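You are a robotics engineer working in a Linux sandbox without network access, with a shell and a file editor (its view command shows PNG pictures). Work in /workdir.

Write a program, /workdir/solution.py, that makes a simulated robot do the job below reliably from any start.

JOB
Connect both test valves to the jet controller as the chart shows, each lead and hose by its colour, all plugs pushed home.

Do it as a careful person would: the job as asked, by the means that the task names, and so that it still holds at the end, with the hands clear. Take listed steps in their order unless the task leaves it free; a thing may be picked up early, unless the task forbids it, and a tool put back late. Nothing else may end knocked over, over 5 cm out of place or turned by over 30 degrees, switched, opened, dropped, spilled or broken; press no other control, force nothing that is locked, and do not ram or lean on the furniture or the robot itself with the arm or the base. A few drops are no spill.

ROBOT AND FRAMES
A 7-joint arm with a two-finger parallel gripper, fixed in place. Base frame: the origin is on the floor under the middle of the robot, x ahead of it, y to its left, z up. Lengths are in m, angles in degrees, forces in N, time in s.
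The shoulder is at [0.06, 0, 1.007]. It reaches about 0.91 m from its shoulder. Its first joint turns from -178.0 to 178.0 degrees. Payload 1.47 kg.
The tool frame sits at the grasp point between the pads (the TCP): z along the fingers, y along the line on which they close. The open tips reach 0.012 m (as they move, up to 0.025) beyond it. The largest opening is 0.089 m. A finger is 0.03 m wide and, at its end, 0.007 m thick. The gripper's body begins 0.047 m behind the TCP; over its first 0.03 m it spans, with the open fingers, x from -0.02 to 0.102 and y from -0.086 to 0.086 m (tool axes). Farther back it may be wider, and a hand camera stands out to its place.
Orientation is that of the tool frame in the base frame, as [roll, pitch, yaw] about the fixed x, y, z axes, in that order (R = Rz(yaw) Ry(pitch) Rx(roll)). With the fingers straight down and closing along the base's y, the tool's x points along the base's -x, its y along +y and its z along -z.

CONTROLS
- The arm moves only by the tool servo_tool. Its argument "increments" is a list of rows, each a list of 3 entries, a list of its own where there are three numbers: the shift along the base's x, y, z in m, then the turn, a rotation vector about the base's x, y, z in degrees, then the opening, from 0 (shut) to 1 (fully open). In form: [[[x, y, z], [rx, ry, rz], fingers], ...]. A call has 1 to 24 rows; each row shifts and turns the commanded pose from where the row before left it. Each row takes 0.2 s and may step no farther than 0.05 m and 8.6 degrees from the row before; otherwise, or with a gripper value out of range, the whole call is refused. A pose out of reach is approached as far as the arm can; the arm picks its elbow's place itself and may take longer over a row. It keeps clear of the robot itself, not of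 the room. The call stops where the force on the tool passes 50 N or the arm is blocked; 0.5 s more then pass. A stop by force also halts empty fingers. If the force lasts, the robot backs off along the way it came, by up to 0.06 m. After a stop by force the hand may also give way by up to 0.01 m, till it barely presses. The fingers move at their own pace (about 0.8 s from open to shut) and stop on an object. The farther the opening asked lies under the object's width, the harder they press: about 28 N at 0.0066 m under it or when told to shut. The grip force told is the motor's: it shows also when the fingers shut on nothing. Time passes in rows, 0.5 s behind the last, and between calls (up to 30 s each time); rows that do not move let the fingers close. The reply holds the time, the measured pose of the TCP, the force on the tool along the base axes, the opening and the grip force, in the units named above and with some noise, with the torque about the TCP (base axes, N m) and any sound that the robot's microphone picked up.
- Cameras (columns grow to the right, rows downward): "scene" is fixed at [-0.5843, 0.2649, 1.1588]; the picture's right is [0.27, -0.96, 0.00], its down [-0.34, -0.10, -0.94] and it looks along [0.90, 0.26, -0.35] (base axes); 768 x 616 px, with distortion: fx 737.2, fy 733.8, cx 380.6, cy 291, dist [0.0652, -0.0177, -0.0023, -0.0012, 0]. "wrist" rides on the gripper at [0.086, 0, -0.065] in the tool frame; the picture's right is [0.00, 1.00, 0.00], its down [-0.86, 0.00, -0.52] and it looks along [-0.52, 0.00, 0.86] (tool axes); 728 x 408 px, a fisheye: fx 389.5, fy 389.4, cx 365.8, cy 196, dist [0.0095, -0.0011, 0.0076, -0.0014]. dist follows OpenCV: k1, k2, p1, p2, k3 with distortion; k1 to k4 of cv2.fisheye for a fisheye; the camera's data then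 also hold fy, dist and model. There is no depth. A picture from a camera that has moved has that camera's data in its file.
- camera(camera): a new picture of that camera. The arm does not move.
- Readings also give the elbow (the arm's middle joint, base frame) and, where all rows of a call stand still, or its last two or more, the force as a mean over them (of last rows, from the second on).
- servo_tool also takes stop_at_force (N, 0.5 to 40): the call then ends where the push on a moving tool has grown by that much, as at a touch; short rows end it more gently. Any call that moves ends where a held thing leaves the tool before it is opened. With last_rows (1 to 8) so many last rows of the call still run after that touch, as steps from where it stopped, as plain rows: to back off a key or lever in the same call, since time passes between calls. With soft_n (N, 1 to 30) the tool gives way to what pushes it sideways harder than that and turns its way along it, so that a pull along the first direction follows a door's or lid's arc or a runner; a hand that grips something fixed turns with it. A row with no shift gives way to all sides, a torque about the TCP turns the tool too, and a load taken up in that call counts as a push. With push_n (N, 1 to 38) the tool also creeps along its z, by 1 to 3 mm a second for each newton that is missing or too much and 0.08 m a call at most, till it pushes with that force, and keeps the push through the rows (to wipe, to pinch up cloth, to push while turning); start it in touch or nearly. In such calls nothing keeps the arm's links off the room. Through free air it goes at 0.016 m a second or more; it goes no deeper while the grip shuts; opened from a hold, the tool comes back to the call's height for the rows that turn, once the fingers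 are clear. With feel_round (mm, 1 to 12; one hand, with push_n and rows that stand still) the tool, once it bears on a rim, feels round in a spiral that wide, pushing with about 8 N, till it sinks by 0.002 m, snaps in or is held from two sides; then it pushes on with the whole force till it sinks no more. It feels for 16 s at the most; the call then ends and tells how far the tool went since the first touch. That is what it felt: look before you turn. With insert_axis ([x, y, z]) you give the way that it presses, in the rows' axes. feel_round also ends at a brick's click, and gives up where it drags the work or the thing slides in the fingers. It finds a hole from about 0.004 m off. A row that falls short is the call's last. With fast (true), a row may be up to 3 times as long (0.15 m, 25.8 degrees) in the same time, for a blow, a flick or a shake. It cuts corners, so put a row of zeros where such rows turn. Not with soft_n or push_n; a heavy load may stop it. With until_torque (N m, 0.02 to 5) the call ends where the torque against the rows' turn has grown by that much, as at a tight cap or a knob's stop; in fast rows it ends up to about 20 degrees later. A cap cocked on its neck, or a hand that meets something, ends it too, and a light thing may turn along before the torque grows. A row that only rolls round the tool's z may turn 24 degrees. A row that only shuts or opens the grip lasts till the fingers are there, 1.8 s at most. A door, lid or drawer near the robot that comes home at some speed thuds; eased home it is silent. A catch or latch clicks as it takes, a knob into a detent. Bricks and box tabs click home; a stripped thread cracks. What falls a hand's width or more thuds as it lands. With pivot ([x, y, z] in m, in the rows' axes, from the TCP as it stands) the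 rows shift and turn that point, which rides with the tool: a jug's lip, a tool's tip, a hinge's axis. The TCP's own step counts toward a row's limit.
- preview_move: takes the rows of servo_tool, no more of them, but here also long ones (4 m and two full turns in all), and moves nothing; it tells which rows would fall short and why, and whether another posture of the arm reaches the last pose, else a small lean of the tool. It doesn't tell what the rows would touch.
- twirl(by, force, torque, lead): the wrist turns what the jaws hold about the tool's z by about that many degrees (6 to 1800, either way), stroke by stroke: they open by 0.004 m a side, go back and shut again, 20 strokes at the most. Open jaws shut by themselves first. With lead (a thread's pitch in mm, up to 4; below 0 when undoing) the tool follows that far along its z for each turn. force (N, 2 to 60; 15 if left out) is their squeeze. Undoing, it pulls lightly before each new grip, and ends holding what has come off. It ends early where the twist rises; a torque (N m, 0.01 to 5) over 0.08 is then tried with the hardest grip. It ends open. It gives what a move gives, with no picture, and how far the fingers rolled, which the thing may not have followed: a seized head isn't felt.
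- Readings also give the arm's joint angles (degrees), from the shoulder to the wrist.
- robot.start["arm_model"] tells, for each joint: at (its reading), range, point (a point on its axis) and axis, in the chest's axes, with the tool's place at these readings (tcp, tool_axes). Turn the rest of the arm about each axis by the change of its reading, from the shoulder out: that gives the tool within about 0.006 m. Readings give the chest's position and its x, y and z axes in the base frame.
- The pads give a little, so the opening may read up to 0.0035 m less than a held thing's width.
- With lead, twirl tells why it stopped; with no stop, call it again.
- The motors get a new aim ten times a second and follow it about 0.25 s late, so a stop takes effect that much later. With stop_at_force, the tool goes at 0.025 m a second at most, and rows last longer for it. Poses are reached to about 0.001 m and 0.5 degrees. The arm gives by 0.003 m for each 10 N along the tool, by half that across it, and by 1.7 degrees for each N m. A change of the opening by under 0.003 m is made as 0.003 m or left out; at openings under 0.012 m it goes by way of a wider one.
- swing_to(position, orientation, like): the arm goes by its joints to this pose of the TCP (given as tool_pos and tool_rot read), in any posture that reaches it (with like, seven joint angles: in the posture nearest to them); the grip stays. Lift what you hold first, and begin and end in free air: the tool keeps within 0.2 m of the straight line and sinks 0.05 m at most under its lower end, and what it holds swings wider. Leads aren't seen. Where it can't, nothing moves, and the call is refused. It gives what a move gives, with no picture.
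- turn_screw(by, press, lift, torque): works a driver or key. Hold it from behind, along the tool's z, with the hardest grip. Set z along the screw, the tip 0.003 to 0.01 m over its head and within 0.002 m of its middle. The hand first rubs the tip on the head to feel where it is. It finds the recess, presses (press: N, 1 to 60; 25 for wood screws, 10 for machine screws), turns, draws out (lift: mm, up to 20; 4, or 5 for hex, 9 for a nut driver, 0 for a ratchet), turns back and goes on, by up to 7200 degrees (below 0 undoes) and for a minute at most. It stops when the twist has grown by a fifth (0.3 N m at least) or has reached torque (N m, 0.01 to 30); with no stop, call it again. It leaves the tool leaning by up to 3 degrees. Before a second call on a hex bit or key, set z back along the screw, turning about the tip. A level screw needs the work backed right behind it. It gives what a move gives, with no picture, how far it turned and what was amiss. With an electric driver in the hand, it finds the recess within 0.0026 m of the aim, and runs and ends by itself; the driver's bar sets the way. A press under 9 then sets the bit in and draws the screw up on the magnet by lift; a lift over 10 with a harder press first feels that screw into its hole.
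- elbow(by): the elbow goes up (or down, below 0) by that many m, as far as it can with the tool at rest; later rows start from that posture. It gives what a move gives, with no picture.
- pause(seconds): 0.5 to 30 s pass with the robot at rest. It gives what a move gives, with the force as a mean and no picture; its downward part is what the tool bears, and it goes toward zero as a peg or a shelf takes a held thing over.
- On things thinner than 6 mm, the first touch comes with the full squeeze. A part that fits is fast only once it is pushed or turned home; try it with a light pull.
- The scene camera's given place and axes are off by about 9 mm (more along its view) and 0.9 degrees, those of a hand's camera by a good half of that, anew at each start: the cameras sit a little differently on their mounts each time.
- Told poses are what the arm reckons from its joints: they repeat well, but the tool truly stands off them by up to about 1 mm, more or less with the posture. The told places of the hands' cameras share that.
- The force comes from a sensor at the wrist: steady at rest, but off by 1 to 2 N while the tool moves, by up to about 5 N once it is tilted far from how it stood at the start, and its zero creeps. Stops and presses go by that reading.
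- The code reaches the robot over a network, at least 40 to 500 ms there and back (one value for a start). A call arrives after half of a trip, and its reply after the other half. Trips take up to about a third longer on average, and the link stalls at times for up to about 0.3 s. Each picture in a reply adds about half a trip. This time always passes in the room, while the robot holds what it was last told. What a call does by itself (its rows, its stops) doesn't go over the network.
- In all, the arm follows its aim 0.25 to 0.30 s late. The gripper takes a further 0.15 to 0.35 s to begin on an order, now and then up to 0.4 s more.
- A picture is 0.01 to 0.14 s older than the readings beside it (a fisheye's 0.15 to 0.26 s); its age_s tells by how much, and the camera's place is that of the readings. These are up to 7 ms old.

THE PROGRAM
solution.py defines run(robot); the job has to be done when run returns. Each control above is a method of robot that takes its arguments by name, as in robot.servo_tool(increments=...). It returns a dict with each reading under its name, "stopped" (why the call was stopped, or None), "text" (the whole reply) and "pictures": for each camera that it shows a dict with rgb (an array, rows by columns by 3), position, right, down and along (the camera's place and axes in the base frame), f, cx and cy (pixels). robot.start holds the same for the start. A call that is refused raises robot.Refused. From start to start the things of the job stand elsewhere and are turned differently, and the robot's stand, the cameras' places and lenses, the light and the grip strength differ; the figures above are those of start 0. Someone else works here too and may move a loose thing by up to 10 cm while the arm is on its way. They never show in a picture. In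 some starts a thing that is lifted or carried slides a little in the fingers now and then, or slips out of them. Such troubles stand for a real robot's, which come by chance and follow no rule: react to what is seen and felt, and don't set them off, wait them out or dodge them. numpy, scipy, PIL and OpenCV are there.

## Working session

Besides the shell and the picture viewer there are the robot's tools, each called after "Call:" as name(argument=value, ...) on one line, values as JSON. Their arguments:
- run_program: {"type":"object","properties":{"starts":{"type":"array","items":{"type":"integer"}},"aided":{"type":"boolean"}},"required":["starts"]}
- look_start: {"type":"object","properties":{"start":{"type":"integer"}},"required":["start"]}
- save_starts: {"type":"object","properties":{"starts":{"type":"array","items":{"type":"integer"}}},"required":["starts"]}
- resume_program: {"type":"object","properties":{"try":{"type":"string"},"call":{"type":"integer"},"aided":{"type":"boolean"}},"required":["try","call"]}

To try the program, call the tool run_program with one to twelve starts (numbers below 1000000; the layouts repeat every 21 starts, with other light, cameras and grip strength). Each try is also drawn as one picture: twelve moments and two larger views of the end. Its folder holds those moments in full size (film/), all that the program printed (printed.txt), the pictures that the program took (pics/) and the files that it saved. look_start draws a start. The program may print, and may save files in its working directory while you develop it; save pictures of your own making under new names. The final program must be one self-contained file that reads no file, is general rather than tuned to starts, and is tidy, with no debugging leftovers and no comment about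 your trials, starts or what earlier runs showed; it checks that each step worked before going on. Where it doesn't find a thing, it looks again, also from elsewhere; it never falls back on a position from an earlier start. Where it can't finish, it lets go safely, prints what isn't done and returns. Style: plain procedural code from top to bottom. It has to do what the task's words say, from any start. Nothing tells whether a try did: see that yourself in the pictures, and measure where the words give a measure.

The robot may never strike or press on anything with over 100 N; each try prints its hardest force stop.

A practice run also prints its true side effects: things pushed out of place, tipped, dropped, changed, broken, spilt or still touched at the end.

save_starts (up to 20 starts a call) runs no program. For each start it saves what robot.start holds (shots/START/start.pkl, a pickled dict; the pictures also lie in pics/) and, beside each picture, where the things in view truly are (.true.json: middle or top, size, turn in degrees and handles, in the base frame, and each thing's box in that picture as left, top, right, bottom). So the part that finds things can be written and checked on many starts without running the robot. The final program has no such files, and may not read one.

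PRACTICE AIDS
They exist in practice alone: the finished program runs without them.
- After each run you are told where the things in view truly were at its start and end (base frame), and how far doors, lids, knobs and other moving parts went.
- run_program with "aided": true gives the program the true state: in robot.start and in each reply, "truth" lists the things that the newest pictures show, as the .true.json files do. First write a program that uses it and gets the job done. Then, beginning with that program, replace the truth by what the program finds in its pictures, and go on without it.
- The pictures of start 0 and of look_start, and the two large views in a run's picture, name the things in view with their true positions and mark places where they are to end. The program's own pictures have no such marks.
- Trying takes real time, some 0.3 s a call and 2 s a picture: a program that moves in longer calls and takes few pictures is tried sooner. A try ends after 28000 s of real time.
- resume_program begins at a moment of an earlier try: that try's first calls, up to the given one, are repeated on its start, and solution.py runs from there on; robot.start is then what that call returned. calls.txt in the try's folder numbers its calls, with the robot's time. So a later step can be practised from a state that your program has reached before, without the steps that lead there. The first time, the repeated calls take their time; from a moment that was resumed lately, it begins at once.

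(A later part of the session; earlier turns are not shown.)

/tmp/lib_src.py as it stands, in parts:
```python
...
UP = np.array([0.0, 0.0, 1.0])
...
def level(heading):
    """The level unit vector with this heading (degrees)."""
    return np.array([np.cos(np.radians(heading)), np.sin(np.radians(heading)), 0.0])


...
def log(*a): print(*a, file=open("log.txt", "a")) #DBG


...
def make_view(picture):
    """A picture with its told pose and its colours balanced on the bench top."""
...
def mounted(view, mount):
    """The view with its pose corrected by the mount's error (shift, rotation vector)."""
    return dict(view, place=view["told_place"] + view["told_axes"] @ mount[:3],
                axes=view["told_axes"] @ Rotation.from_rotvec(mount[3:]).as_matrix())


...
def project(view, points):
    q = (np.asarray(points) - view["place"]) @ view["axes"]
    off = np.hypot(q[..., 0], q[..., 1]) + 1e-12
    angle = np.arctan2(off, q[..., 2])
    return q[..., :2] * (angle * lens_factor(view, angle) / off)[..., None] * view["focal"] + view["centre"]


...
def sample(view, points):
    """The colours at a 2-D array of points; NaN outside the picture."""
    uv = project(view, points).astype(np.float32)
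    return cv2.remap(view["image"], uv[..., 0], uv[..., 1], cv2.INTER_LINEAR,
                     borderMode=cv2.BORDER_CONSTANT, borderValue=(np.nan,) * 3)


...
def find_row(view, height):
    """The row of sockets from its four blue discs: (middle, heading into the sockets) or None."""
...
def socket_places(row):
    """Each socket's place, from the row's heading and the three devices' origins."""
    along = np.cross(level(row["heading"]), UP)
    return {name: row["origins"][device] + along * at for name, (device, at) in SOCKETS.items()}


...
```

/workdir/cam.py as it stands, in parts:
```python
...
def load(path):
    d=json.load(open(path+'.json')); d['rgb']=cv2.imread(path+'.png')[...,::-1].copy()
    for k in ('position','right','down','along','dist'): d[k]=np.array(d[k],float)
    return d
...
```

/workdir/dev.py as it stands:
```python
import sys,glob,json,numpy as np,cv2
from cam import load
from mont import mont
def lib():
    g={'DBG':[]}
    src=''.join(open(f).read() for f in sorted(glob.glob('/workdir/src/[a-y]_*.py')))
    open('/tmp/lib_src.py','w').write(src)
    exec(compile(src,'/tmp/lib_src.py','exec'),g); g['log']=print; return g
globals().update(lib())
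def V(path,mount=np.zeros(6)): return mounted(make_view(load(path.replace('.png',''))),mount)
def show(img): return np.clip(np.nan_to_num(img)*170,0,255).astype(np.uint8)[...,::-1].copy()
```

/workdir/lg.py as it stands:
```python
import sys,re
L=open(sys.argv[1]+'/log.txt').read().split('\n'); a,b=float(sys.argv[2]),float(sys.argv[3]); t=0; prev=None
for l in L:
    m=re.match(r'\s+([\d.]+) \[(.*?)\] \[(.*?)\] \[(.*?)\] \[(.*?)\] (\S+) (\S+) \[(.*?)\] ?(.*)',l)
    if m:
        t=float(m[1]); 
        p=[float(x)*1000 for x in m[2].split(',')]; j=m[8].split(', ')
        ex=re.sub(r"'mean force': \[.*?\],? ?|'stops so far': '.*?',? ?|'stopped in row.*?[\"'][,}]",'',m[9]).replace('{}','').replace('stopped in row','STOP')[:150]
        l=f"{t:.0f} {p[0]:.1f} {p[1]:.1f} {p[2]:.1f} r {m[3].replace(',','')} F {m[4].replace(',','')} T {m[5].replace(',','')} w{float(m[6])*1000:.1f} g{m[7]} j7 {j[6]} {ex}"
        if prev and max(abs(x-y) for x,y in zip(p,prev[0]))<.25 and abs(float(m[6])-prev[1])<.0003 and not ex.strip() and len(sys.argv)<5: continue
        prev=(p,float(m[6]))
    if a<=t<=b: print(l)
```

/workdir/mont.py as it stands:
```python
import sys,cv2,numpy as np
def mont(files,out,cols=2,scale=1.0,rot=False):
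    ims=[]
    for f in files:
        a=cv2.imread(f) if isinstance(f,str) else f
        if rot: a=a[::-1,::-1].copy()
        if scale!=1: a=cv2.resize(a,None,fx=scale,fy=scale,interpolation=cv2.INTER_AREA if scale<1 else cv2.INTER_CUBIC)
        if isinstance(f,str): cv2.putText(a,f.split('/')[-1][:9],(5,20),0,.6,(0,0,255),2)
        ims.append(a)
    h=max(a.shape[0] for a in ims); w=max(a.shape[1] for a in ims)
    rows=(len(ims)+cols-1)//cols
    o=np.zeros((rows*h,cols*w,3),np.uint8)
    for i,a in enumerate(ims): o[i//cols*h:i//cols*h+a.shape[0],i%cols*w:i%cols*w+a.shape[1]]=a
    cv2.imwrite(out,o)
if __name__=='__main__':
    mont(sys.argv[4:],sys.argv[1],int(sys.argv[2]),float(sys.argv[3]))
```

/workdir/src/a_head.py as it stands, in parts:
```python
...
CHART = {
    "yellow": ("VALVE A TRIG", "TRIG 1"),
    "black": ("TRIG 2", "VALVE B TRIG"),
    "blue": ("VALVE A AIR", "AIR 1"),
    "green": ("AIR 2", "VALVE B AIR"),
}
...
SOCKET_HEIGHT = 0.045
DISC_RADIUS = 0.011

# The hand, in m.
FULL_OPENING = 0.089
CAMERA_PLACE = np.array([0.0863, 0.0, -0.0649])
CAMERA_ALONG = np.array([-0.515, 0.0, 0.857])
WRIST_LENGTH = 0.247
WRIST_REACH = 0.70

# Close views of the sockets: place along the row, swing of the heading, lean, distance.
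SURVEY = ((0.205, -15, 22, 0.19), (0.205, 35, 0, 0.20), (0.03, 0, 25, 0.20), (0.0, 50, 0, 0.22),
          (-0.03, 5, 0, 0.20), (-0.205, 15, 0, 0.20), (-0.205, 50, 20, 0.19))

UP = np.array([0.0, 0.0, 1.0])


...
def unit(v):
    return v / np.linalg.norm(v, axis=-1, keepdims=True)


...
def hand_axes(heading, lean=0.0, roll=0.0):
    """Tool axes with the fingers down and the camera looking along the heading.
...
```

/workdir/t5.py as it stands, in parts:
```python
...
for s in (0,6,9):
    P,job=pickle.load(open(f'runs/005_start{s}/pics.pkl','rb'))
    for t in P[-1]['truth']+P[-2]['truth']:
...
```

View /workdir/v/a.png

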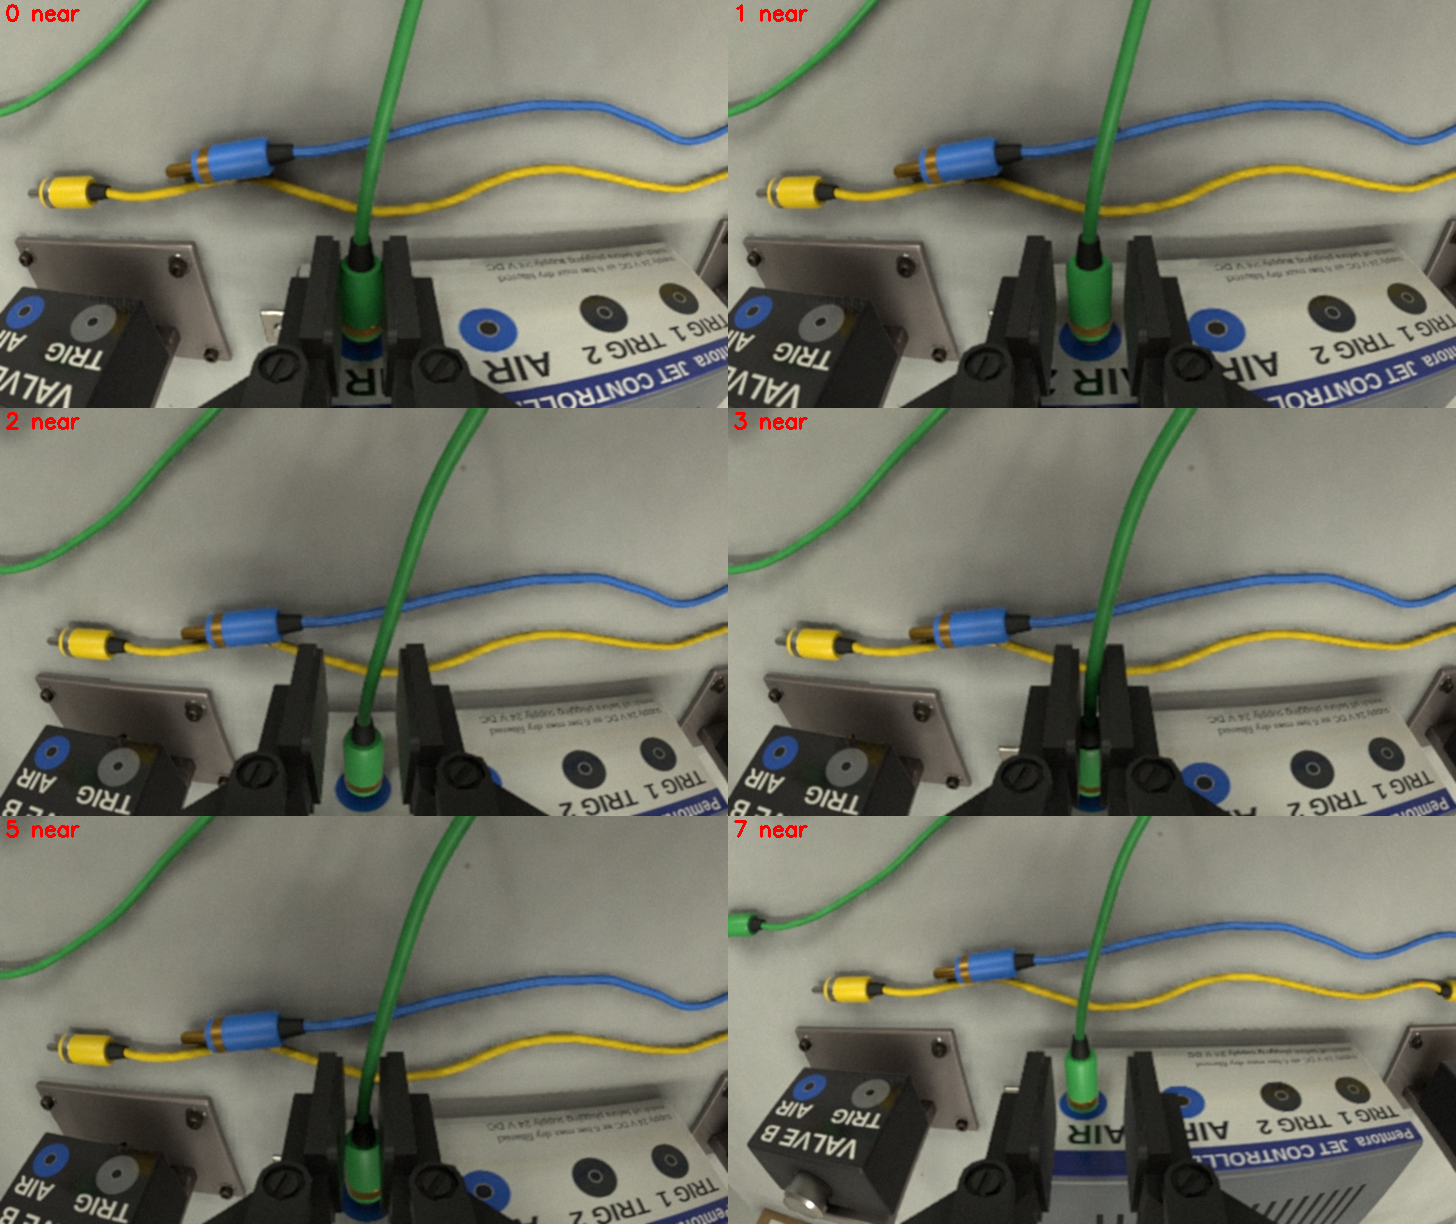

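```bash
cd /workdir; cat > t7.py <<'E'
from dev import *
import json
rows=[]
for s in range(11):
    v=V(f'runs/004_start{s}/pics/009_wrist.png')
    T=json.load(open(f'shots/{s}/pics/000_scene.true.json'))['things']
    ims=[]
    for t in T:
        if 'plug' in t['name']:
            c=np.array(t['centre']); a=level(t['yaw']-90); l=np.cross(UP,a)
            ss=np.arange(-.04,.04,.0005); tt=np.arange(-.02,.02,.0005)
            im=sample(v,c+ss[None,:,None]*a+tt[:,None,None]*l); ims.append(show(im))
    while len(ims)<8: ims.append(ims[0]*0)
    rows+=ims[:8]
mont(rows,'v/a.png',8,1.1)
print(json.load(open('runs/004_start0/pics/009_wrist.json'))['position'],json.load(open('runs/004_start0/pics/006_wrist.json'))['position'])
E
python3 t7.py
```

```text
[0.38, 0.3539, 1.0084] [0.2705, 0.2937, 1.1945]
```

View /workdir/v/a.png

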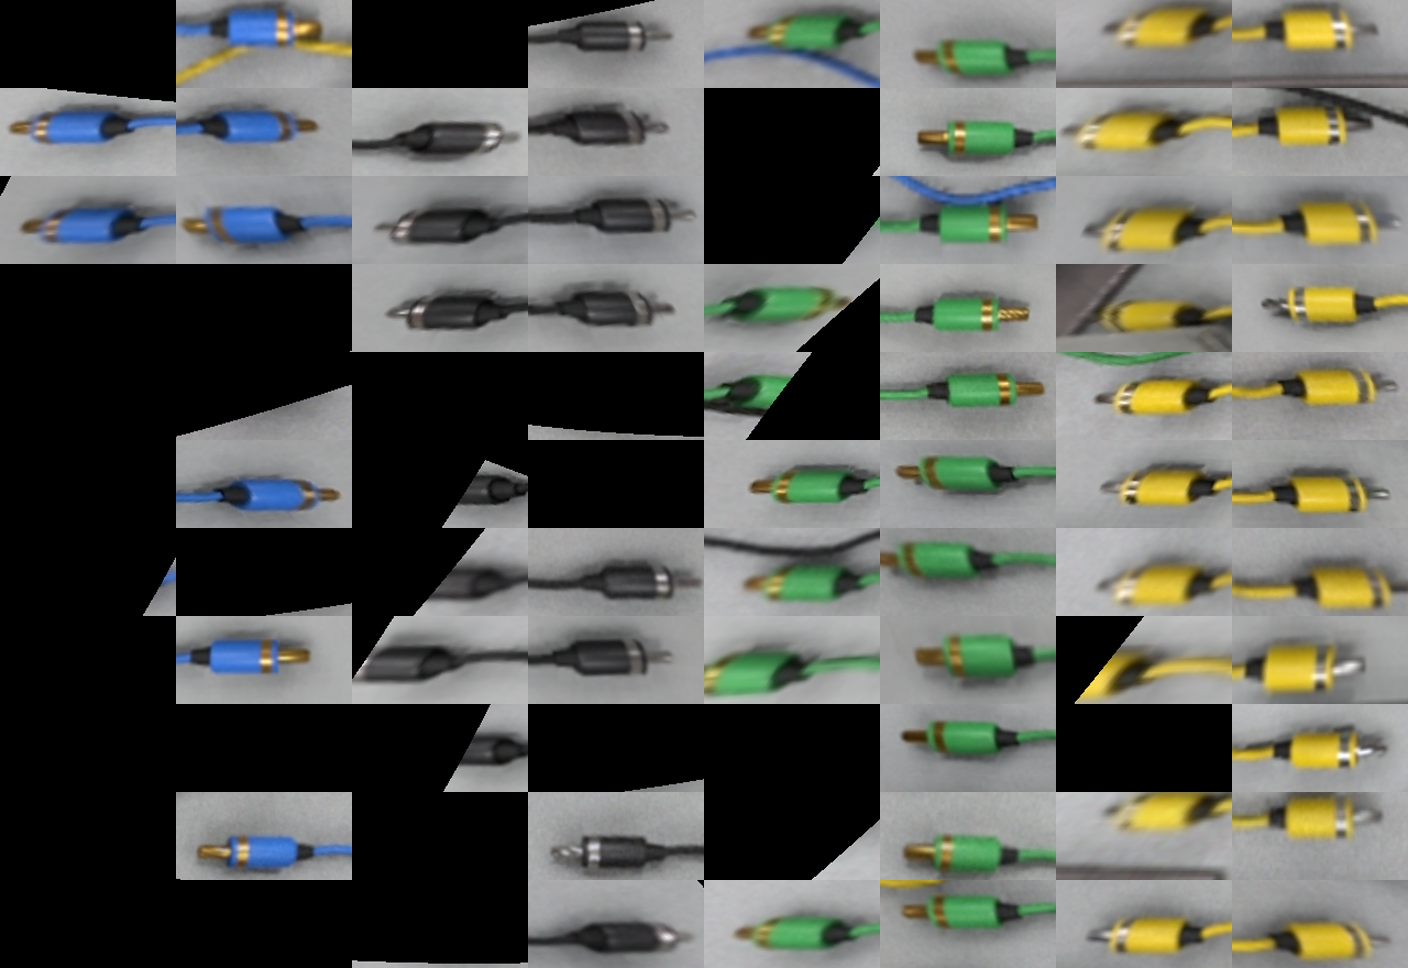

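```bash
cd /workdir; python3 lg.py runs/006_start0 40 200 | grep -B3 -A2 STOP | cut -c1-220 | head -50; cat > t8.py <<'E'
from dev import *
import json
from sklearn_free import *
E
cat > t8.py <<'E'
from dev import *
for s in range(11):
    v=V(f'runs/004_start{s}/pics/009_wrist.png'); im=cv2.GaussianBlur(v['image'],(0,0),1.0); l=np.log(im+.05)
    R,G,B=l[...,0],l[...,1],l[...,2]; o=''
    for n,f in(('y',np.minimum(G-B,G-B-3*np.maximum(R-G-.2,0))),('g',G-np.maximum(R,B)),('b',B-G)):
        m=f>np.sort(f.ravel())[-500]; o+=f' {n}: R-G {np.median((R-G)[m]):.2f} G-B {np.median((G-B)[m]):.2f} V {np.median(im.max(2)[m]):.2f} |'
    print(s,o)
E
python3 t8.py
```

```text
49 76.2 544.4 864.8 r 179.7 0.0 1.1 F -0.4 -0.3 -0.1 T 0.04 -0.05 0.01 w29.6 g0.0 j7 104.9  
50 75.7 544.5 804.1 r -178.9 0.0 1.1 F 0.3 -4.9 8.7 T 0.55 -0.07 -0.04 w28.9 g0.1 j7 109.3  
PIC 10 pre
52 75.9 546.9 802.4 r -175.4 -0.6 0.8 F 1.2 -10.6 5.5 T 0.54 -0.01 -0.13 w28.1 g0.1 j7 111.1 STOP 1: the force on the tool passed its limit at 74 N (the readings are from af {
53 75.9 546.5 802.9 r -176.2 -0.8 0.7 F 0.6 -10.7 5.3 T 0.54 -0.05 -0.04 w28.1 g0.1 j7 110.9 STOP 2: the force on the tool changed by as much as was asked; the commanded pos {
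54 75.7 545.3 805.3 r -179.7 0.1 1.2 F 1.5 -17.0 11.1 T 0.94 -0.06 -0.08 w27.0 g0.0 j7 108.3  
55 75.7 545.3 805.2 r -179.6 0.1 1.2 F 1.4 -16.7 10.7 T 0.91 -0.05 -0.08 w27.4 g0.1 j7 108.4  
--
100 77.2 545.8 865.3 r 179.7 0.2 0.9 F 0.1 -0.2 0.6 T 0.03 0.01 0.01 w30.0 g0.0 j7 93.9  
100 75.6 544.3 804.6 r -179.1 -0.3 0.8 F 0.1 -4.6 8.8 T 0.53 -0.07 -0.05 w29.3 g0.1 j7 96.0  
PIC 20 pre
103 74.9 546.7 801.9 r -174.8 -0.5 1.1 F -1.9 -8.1 3.8 T 0.41 -0.08 0.08 w28.9 g0.0 j7 96.5 STOP 1: the force on the tool passed its limit at 68 N (the readings are from af {
104 75.2 546.7 802.2 r -175.7 -0.4 1.3 F -0.6 -9.1 4.7 T 0.47 -0.01 -0.01 w28.1 g0.0 j7 96.1 STOP 2: the force on the tool changed by as much as was asked; the commanded pos {
104 74.8 545.5 805.6 r 179.9 -0.2 0.9 F -0.9 -16.0 9.6 T 0.87 -0.13 0.01 w27.0 g0.2 j7 95.8  
PIC 21 pre
--
156 120.3 492.6 800.5 r 179.9 0.0 -2.2 F -0.2 -0.2 0.0 T 0.04 -0.02 0.01 w30.0 g0.1 j7 73.3  
PIC 30 pre
157 119.9 493.1 770.7 r 179.9 0.0 -1.7 F 0.2 0.1 0.1 T -0.01 0.03 0.01 w30.0 g0.0 j7 71.0  
158 120.1 493.3 768.3 r 180.0 0.0 -1.7 F 0.0 -0.2 0.8 T 0.02 -0.03 0.0 w30.0 g0.1 j7 70.8 STOP 4: the force on the tool changed by as much as was asked; the commanded pos {
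159 119.0 492.6 769.2 r 180.0 0.0 -2.2 F 0.0 -0.1 0.1 T 0.03 0.01 0.01 w30.0 g0.0 j7 71.4  
160 119.7 492.3 769.1 r 180.0 0.0 -2.2 F -0.1 -0.1 0.1 T 0.03 0.0 0.01 w30.0 g0.0 j7 71.4  
0  y: R-G 0.14 G-B 1.09 V 1.27 | g: R-G -0.66 G-B 0.52 V 0.88 | b: R-G -0.23 G-B -0.70 V 0.63 |
1  y: R-G 0.13 G-B 1.15 V 1.13 | g: R-G -0.68 G-B 0.52 V 0.89 | b: R-G -0.27 G-B -0.58 V 0.47 |
2  y: R-G 0.14 G-B 1.07 V 1.17 | g: R-G -0.63 G-B 0.48 V 0.91 | b: R-G -0.17 G-B -0.63 V 0.58 |
3  y: R-G 0.13 G-B 1.18 V 1.22 | g: R-G -0.71 G-B 0.54 V 0.92 | b: R-G -0.21 G-B -0.63 V 0.57 |
4  y: R-G 0.15 G-B 1.31 V 1.22 | g: R-G -0.70 G-B 0.55 V 0.77 | b: R-G -0.37 G-B -0.77 V 0.27 |
5  y: R-G 0.14 G-B 1.23 V 1.18 | g: R-G -0.72 G-B 0.54 V 0.72 | b: R-G -0.29 G-B -0.66 V 0.33 |
6  y: R-G 0.14 G-B 1.08 V 1.18 | g: R-G -0.66 G-B 0.51 V 0.87 | b: R-G -0.13 G-B -0.58 V 0.52 |
7  y: R-G 0.13 G-B 1.00 V 1.14 | g: R-G -0.61 G-B 0.48 V 0.88 | b: R-G -0.36 G-B -0.60 V 0.58 |
8  y: R-G 0.13 G-B 1.15 V 1.21 | g: R-G -0.72 G-B 0.55 V 0.78 | b: R-G -0.25 G-B -0.79 V 0.17 |
9  y: R-G 0.12 G-B 1.00 V 1.16 | g: R-G -0.63 G-B 0.50 V 0.87 | b: R-G -0.39 G-B -0.71 V 0.28 |
10  y: R-G 0.14 G-B 1.17 V 1.20 | g: R-G -0.71 G-B 0.54 V 0.80 | b: R-G -0.20 G-B -0.68 V 0.57 |
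```

```bash
cd /workdir; python3 - <<'E'
s=open('src/a_head.py').read()
s=s.replace('''DISC_RADIUS = 0.011
''','''DISC_RADIUS = 0.011
# Each device's blocks: from and to along the row (from its middle), inward, and above the bench.
VALVE_BLOCKS = (((-0.039, 0.039), (0.0, 0.050), (0.026, 0.093)), ((-0.012, 0.012), (0.008, 0.032), (0.09, 0.110)),
                ((-0.060, 0.060), (-0.013, 0.069), (0.0, 0.007)), ((-0.038, 0.038), (0.040, 0.052), (0.0, 0.10)))
CONTROLLER_BLOCKS = (((-0.098, 0.098), (0.0, 0.081), (0.0, 0.087)), ((-0.115, 0.115), (0.028, 0.052), (0.0, 0.006)))
CHART_BLOCK = ((-0.25, 0.25), (0.13, 0.25), (0.0, 0.37))
DEVICES = ((-0.205, VALVE_BLOCKS), (0.0, CONTROLLER_BLOCKS + (CHART_BLOCK,)), (0.205, VALVE_BLOCKS))
BENCH_DEPTH = 0.25

# A plug, in m. Its place is the middle of its body's front, which meets the socket when it is home.
PLUG_RADIUS = 0.007
PLUG_BODY = 0.030
PLUG_BOOT = 0.008
PLUG_PIN = 0.014
''')
open('src/a_head.py','w').write(s)
E
cat > src/d_room.py <<'E'


# ---------------------------------------------------------------- the shapes of the hand and the equipment

def finger_tip(width):
    """How far the fingertips reach beyond the TCP at this opening."""
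    return np.sqrt(0.055 ** 2 - (width / 2 - 0.009) ** 2) - 0.0304


def hand_blocks(width):
    """The hand as blocks in the tool frame: fingers, their joints, knuckles, body and camera."""
    tip, half = finger_tip(width), width / 2
    side = [((-0.015, 0.015), (half, half + 0.007), (tip - 0.022, tip)),
            ((-0.016, 0.016), (half, half + 0.015), (tip - 0.050, tip - 0.022)),
            ((-0.016, 0.016), (half, half + 0.034), (tip - 0.072, tip - 0.050)),
            ((-0.012, 0.012), (0.02, 0.049 + 0.42 * width), (-0.10, -0.054)),
            ((-0.022, 0.022), (0.0, 0.050), (-0.12, -0.047))]
    mirrored = [(x, (-y[1], -y[0]), z) for x, y, z in side]
    return np.array(side + mirrored + [((0.02, 0.102), (-0.025, 0.025), (-0.12, -0.047))])


def block_points(block, count=2):
    """A grid of points through a block; with a count of two, its corners."""
    return np.array(list(itertools.product(*(np.linspace(low, high, count) for low, high in block))))


def row_frame(job):
    """The bench point under the middle of the sockets, and the axes along the row, inward and up."""
    inward = level(job["row"]["heading"])
    return job["row"]["origins"].mean(0) - SOCKET_HEIGHT * UP, np.column_stack([np.cross(inward, UP), inward, UP])


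def equipment_blocks(job, plugs=True):
    """The devices, and the plugs that stick in them, as blocks in the row's frame."""
    origin, axes = row_frame(job)
    blocks = []
    for (at, shapes), middle in zip(DEVICES, job["row"]["origins"]):
        shift = (middle - origin) @ axes * (1, 1, 0) + (at, 0, 0)
        blocks += [np.array(shape) + shift[:, None] for shape in shapes]
    for name in job["filled"] if plugs else ():
        place = (socket_places(job["row"])[name] - origin) @ axes
        blocks.append(place[:, None] + np.array([(-0.008, 0.008), (-0.042, 0.0), (-0.008, 0.008)]))
    return np.array(blocks)


def clearance(job, place, axes, width):
    """The least distance between the hand at this pose and the equipment."""
    origin, frame = row_frame(job)
    points = np.concatenate([block_points(block, 5) for block in hand_blocks(width)])
    points = ((place + points @ axes.T - origin) @ frame)[:, None]
    blocks = equipment_blocks(job)
    outside = np.maximum(blocks[..., 0] - points, points - blocks[..., 1])
    return (np.linalg.norm(np.maximum(outside, 0), axis=2) + np.minimum(outside.max(2), 0)).min()


def hidden_mask(job, view):
    """The pixels that show the equipment or the hand."""
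    origin, frame = row_frame(job)
    shapes = [origin + block_points(block, 4) @ frame.T for block in equipment_blocks(job)]
    place, axes, width = view["hand"]
    shapes += [place + block_points(block, 4) @ axes.T for block in hand_blocks(width)[[0, 1, 2, 5, 6, 7]]]
    mask = np.zeros(view["image"].shape[:2], np.uint8)
    for points in shapes:
        points = points[(points - view["place"]) @ view["axes"][:, 2] > 0.01]
        if len(points):
            cv2.fillConvexPoly(mask, cv2.convexHull(project(view, points).round().astype(np.int32)), 1)
    return cv2.dilate(mask, np.ones((5, 5), np.uint8)) > 0
E
cat > src/e_plug.py <<'E'


# ---------------------------------------------------------------- finding plugs and cables

def ramp(value, zero, one):
    return np.clip((value - zero) / (one - zero), 0, 1)


def add_colour_maps(job, view):
    """Adds to a view how much each pixel looks like each cable's colour; NaN where it is hidden."""
    image = cv2.GaussianBlur(view["image"], (0, 0), 0.7)
    red, green, blue = np.moveaxis(np.log(image + 0.05), -1, 0)
    bright = image.max(2)
    size = int(0.035 * view["focal"][0] / (view["place"][2] - row_frame(job)[0][2]))
    ground = cv2.morphologyEx(image.min(2), cv2.MORPH_CLOSE, np.ones((size, size), np.uint8))
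    maps = {"yellow": ramp(green - blue, 0.35, 0.8) * ramp(red - green, -0.3, -0.1) * ramp(red - green, 0.42, 0.26),
            "green": ramp(green - np.maximum(red, blue), 0.10, 0.35),
            "blue": ramp(blue - green, 0.20, 0.40) * ramp(bright, 0.2, 0.4)}
    maps["black"] = ramp(bright / (ground + 0.01), 0.66, 0.42) * ramp(sum(maps.values()), 0.8, 0.2)
    hidden = hidden_mask(job, view)
    view["maps"] = {colour: np.where(hidden, np.nan, value).astype(np.float32) for colour, value in maps.items()}
    return view


def read_map(view, colour, points):
    """A colour's map at a 2-D array of points; NaN where the view does not show them."""
    uv = project(view, points).astype(np.float32)
    return cv2.remap(view["maps"][colour], uv[..., 0], uv[..., 1], cv2.INTER_LINEAR,
                     borderMode=cv2.BORDER_CONSTANT, borderValue=np.nan)


def plug_pattern():
    """Test points on and around a plug: along, across, toward the camera, weight, whether black."""
    parts = [(1.0, False, np.arange(-29, -8, 2.5), 7.0, (-60, -30, 0, 30, 60)),        # body
             (-0.8, False, np.arange(-29, 0, 2.5), 8.3, (-90, 90)),                    # beside it
             (-0.35, False, (-6.3, -5, -3.7), 7.0, (-40, 0, 40)),                      # metal band
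             (0.1, False, (-1.2,), 7.0, (-40, 0, 40)),                                 # front rim
             (-0.25, False, (2.0, 4.5), 5.5, (-90, 90)),                               # beside the pin
             (0.4, True, (-32, -34, -36.5), 3.2, (-40, 0, 40)),                        # boot
             (-0.3, False, (-32.5, -36), 6.5, (-90, 90)),                              # beside the boot
             (0.2, False, (-40, -43), 2.2, (0,))]                                      # cable
    return np.array([(s / 1000, radius / 1000 * np.sin(angle), radius / 1000 * np.cos(angle),
                      weight / len(along) / len(around), black)
                     for weight, black, along, radius, around in parts for s in along for angle in np.radians(around)])


PATTERN = plug_pattern()


def plug_axis(pose):
    """The way a plug points; its pose is x, y, z, heading and rise (degrees)."""
    heading, rise = np.radians(pose[..., 3]), np.radians(pose[..., 4])
    return np.stack([np.cos(heading) * np.cos(rise), np.sin(heading) * np.cos(rise), np.sin(rise)], -1)


def plug_scores(views, colour, poses):
    """How well a plug of this colour at each of the poses explains the views: 1 at best."""
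    axis, total = plug_axis(poses), 0.0
    for view in views:
        across = unit(np.cross(axis, view["place"] - poses[:, :3]))
        points = poses[:, None, :3] + PATTERN[:, :3] @ np.stack([axis, across, np.cross(across, axis)], 1)
        seen = np.where(PATTERN[:, 4] > 0, read_map(view, "black", points), read_map(view, colour, points))
        total += np.nan_to_num(seen, nan=0.25) @ PATTERN[:, 3]
    return total / len(views) / np.maximum(PATTERN[:, 3], 0).sum()


def refine_plug(views, colour, pose, free):
    """Climbs to the best pose nearby; with free, the plug need not lie flat. Returns (score, pose)."""
    ways = np.array(list(itertools.product(*([(0, -1, 1)] * 3 + [(0, -1, 1) if free else (0,)] * 2))))
    for step in (0.003, 0.0015, 0.0007, 0.0003):
        for _ in range(12):
            poses = pose + step * np.column_stack([
                np.outer(ways[:, 0], level(pose[3])) + np.outer(ways[:, 1], level(pose[3] + 90)) + np.outer(ways[:, 3], UP),
                ways[:, 2] * 2500, ways[:, 4] * 2500])
            poses[:, :3] += (plug_axis(poses) - plug_axis(pose)) * PLUG_BODY / 2
            scores = plug_scores(views, colour, poses)
            if scores.max() <= scores[0] + 1e-4:
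                break
            pose = poses[np.argmax(scores)]
    return scores.max(), pose


def bench_grid(job, middle, half, step):
    """A level grid of points at a lying plug's height, square to the row."""
    origin, frame = row_frame(job)
    along, inward = (np.arange(-size, size + 1e-9, step) for size in half)
    grid = middle + along[:, None, None] * frame[:, 0] + inward[None, :, None] * frame[:, 1]
    grid[..., 2] = origin[2] + PLUG_RADIUS
    return grid


def find_plugs(job, view, colour, middle, half):
    """The loose plugs of a colour in a patch of the bench: a list of (score, pose), the best first."""
    step = 0.0015
    grid = bench_grid(job, middle, half, step)
    thick = cv2.GaussianBlur(np.nan_to_num(read_map(view, colour, grid)), (0, 0), 0.005 / step)
    peaks = np.argwhere((thick > 0.45) & (thick == ndimage.maximum_filter(thick, 9)))
    found = []
    for row, column in sorted(peaks, key=lambda peak: -thick[tuple(peak)])[:10]:
        poses = np.array([(*(grid[row, column] + level(heading) * ahead), heading, 0.0)
                          for heading in range(0, 360, 12) for ahead in np.arange(0.009, 0.028, 0.003)])
        found.append(refine_plug([view], colour, poses[np.argmax(plug_scores([view], colour, poses))], False))
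    kept = []
    for score, pose in sorted(found, key=lambda one: -one[0]):
        if score > 0.3 and all(np.linalg.norm(plug_middle(pose) - plug_middle(other)) > 0.012 for _, other in kept):
            kept.append((score, pose))
    return kept


def plug_middle(pose):
    return pose[:3] - plug_axis(pose) * PLUG_BODY / 2
E
cat > t9.py <<'E'
from dev import *
import json,time
ims=[]
for s in range(11):
    v=V(f'runs/004_start{s}/pics/006_wrist.png'); mid,h=find_row(v,.785)
    job={'row':{'heading':h,'origins':np.tile(mid,(3,1))},'filled':[]}
    R=hand_axes(90); v['hand']=(v['place']-R@CAMERA_PLACE,R,.089)
    t0=time.time(); add_colour_maps(job,v); o,fr=row_frame(job)
    T=json.load(open(f'shots/{s}/pics/000_scene.true.json'))['things']; out=''
    for col in CHART:
        f=find_plugs(job,v,col,o-fr[:,1]*.1,(.55,.2)); out+=' | '+col[:3]
        for sc,p in f:
            c=p[:3]-plug_axis(p)*.012; d=min(np.linalg.norm(c-t['centre']) for t in T if 'plug' in t['name'] and col in t['name'])
            out+=f' {sc:.2f}/{d*1000:.0f}/{p[3]%360:.0f}'
    print(s,out,round(time.time()-t0,1))
    im=show(v['image'])//2
    for col,c in (('yellow',(0,255,255)),('green',(0,255,0)),('blue',(255,100,0)),('black',(255,0,255))):
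        m=v['maps'][col]; im=(im*(1-np.nan_to_num(m))[...,None]+np.nan_to_num(m)[...,None]*c).astype(np.uint8)
    im[np.isnan(m),2]+=80; ims.append(im)
mont(ims[:6],'v/a.png',2,1.0)
E
python3 t9.py
```

```text
0  | yel 0.70/7/177 0.69/7/0 | bla 0.84/8/184 0.84/7/4 | blu 0.75/7/5 0.74/8/178 | gre 0.79/7/176 0.77/7/0 0.3
1  | yel 0.77/7/356 0.74/6/172 | bla 0.82/7/174 0.82/8/9 0.42/60/16 | blu 0.87/6/183 0.81/9/6 | gre 0.85/6/356 0.80/6/174 0.3
2  | yel 0.75/11/174 0.71/11/357 | bla 0.82/11/359 0.80/10/174 0.57/133/335 0.54/252/230 0.53/109/198 0.33/170/86 | blu 0.80/9/181 0.78/11/7 | gre 0.79/10/1 0.77/11/178 0.3
3  | yel 0.78/5/348 0.57/5/140 | bla 0.88/5/184 0.80/5/4 | blu 0.85/5/356 0.82/5/176 | gre 0.84/5/340 0.79/5/167 0.2
4  | yel 0.78/7/174 0.72/10/3 | bla 0.85/6/170 0.83/8/352 0.40/107/14 | blu 0.88/9/4 0.86/6/183 | gre 0.85/9/356 0.79/8/178 0.2
5  | yel 0.76/7/176 0.76/9/358 | bla 0.86/8/173 0.85/9/353 | blu 0.86/7/186 0.83/10/8 | gre 0.84/7/179 0.81/10/1 0.2
6  | yel 0.69/11/0 0.69/10/175 | bla 0.84/9/175 0.79/10/354 | blu 0.80/11/356 0.78/10/175 | gre 0.79/10/177 0.73/11/357 0.2
7  | yel 0.71/14/4 0.68/14/176 | bla 0.84/14/180 0.80/16/360 0.49/133/338 | blu 0.83/15/1 0.79/14/179 | gre 0.80/15/4 0.77/14/182 0.2
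8  | yel 0.76/8/10 0.72/9/187 | bla 0.81/8/177 0.76/12/358 0.71/94/354 | blu 0.86/10/356 0.79/9/176 | gre 0.81/11/357 0.2
9  | yel 0.71/9/0 0.65/11/172 | bla 0.82/11/159 0.81/10/350 0.69/319/2 0.46/153/337 | blu 0.80/10/354 0.69/13/160 | gre 0.79/9/1 0.73/12/169 0.3
10  | yel 0.71/9/356 0.69/7/174 | bla 0.85/8/187 0.81/9/10 | blu 0.86/7/1 0.82/7/181 | gre 0.80/7/174 0.78/8/4 0.2
```

View /workdir/v/a.png

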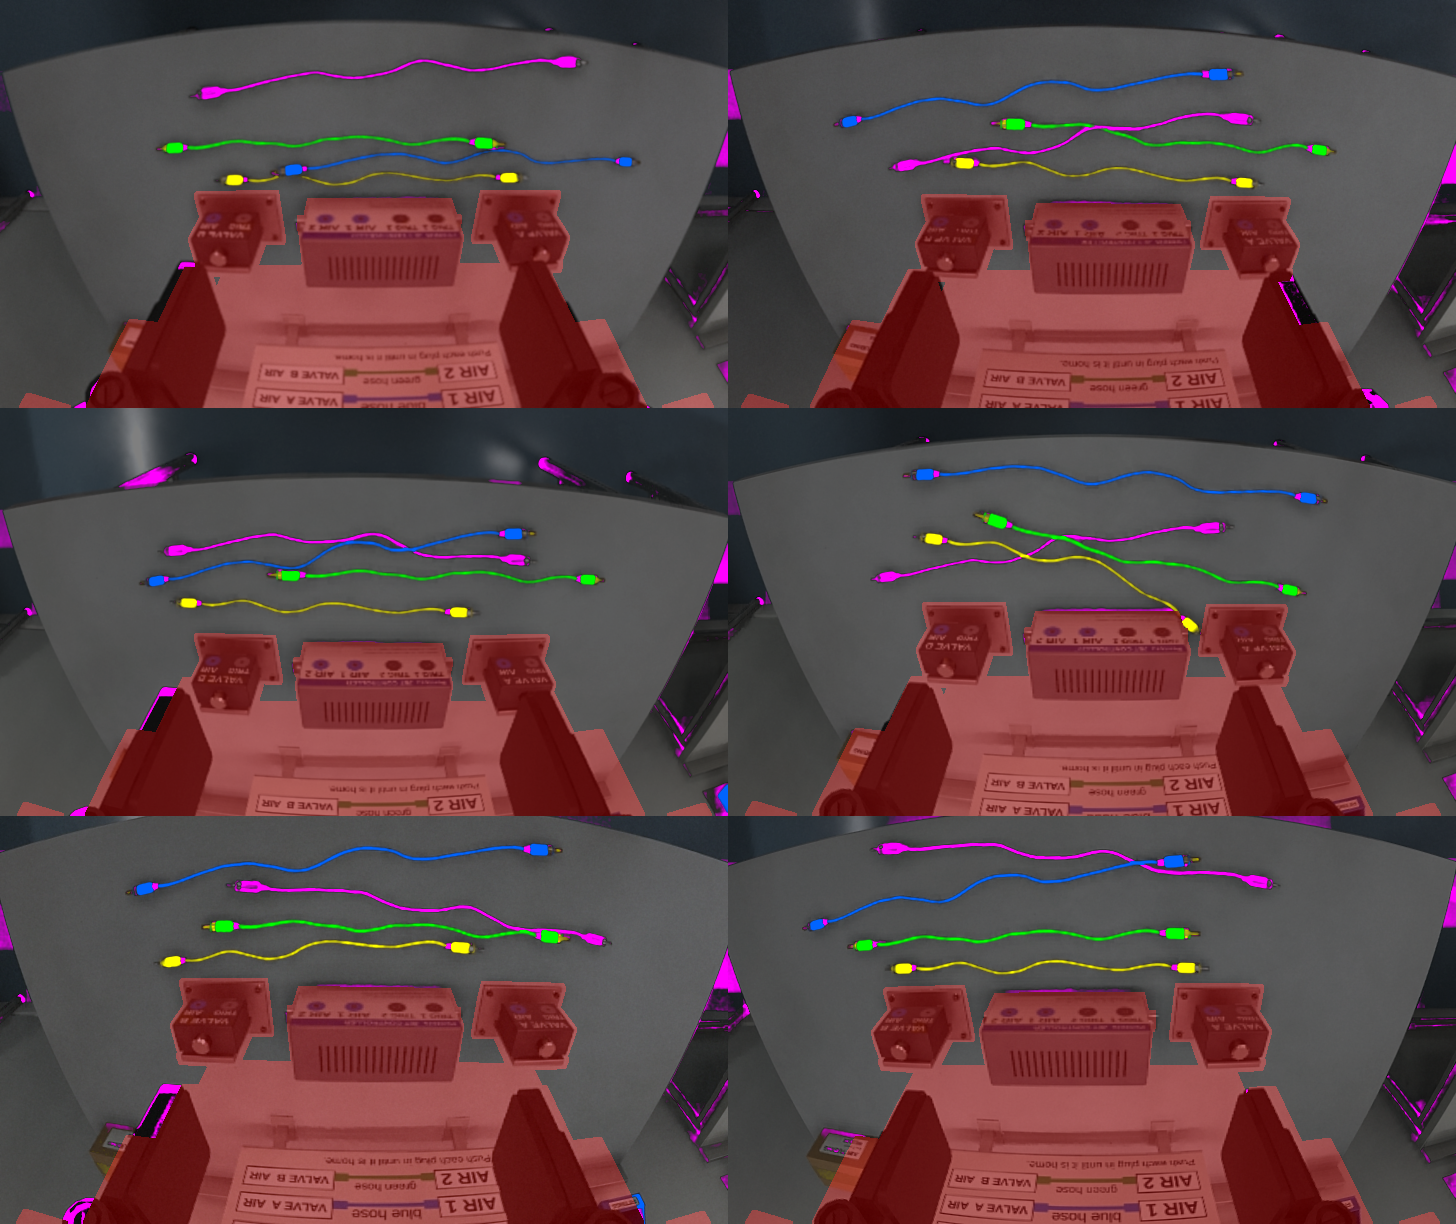

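```bash
cd /workdir; cat > t10.py <<'E'
from dev import *
import pickle
ims=[]
for s in (0,6,9):
    P,job=pickle.load(open(f'runs/005_start{s}/pics.pkl','rb')); o,fr=row_frame(job)
    v=mounted(make_view(P[0]),job['mount']); res=.001
    xs=np.arange(-.7,.7,res); ys=.3-np.arange(0,.65,res)
    im=show(sample(v,o+xs[None,:,None]*fr[:,0]+ys[:,None,None]*fr[:,1]))
    for y in np.arange(-.3,.31,.05): cv2.putText(im,'- %.2f'%y,(700,int((.3-y)/res)+4),0,.45,(0,0,255))
    for x in np.arange(-.6,.61,.1): cv2.putText(im,'|%.1f'%x,(int((x+.7)/res),450),0,.45,(0,0,255))
    ims.append(im); print(o,job['row']['heading'])
mont(ims,'v/a.png',1,.8)
E
python3 t10.py
```

```text
[0.24980126 0.58420622 0.7393079 ] 90.00221457357164
[0.34982787 0.58461677 0.74091364] 90.04596264987268
[0.15027752 0.63502196 0.7403538 ] 89.96077102795817
```

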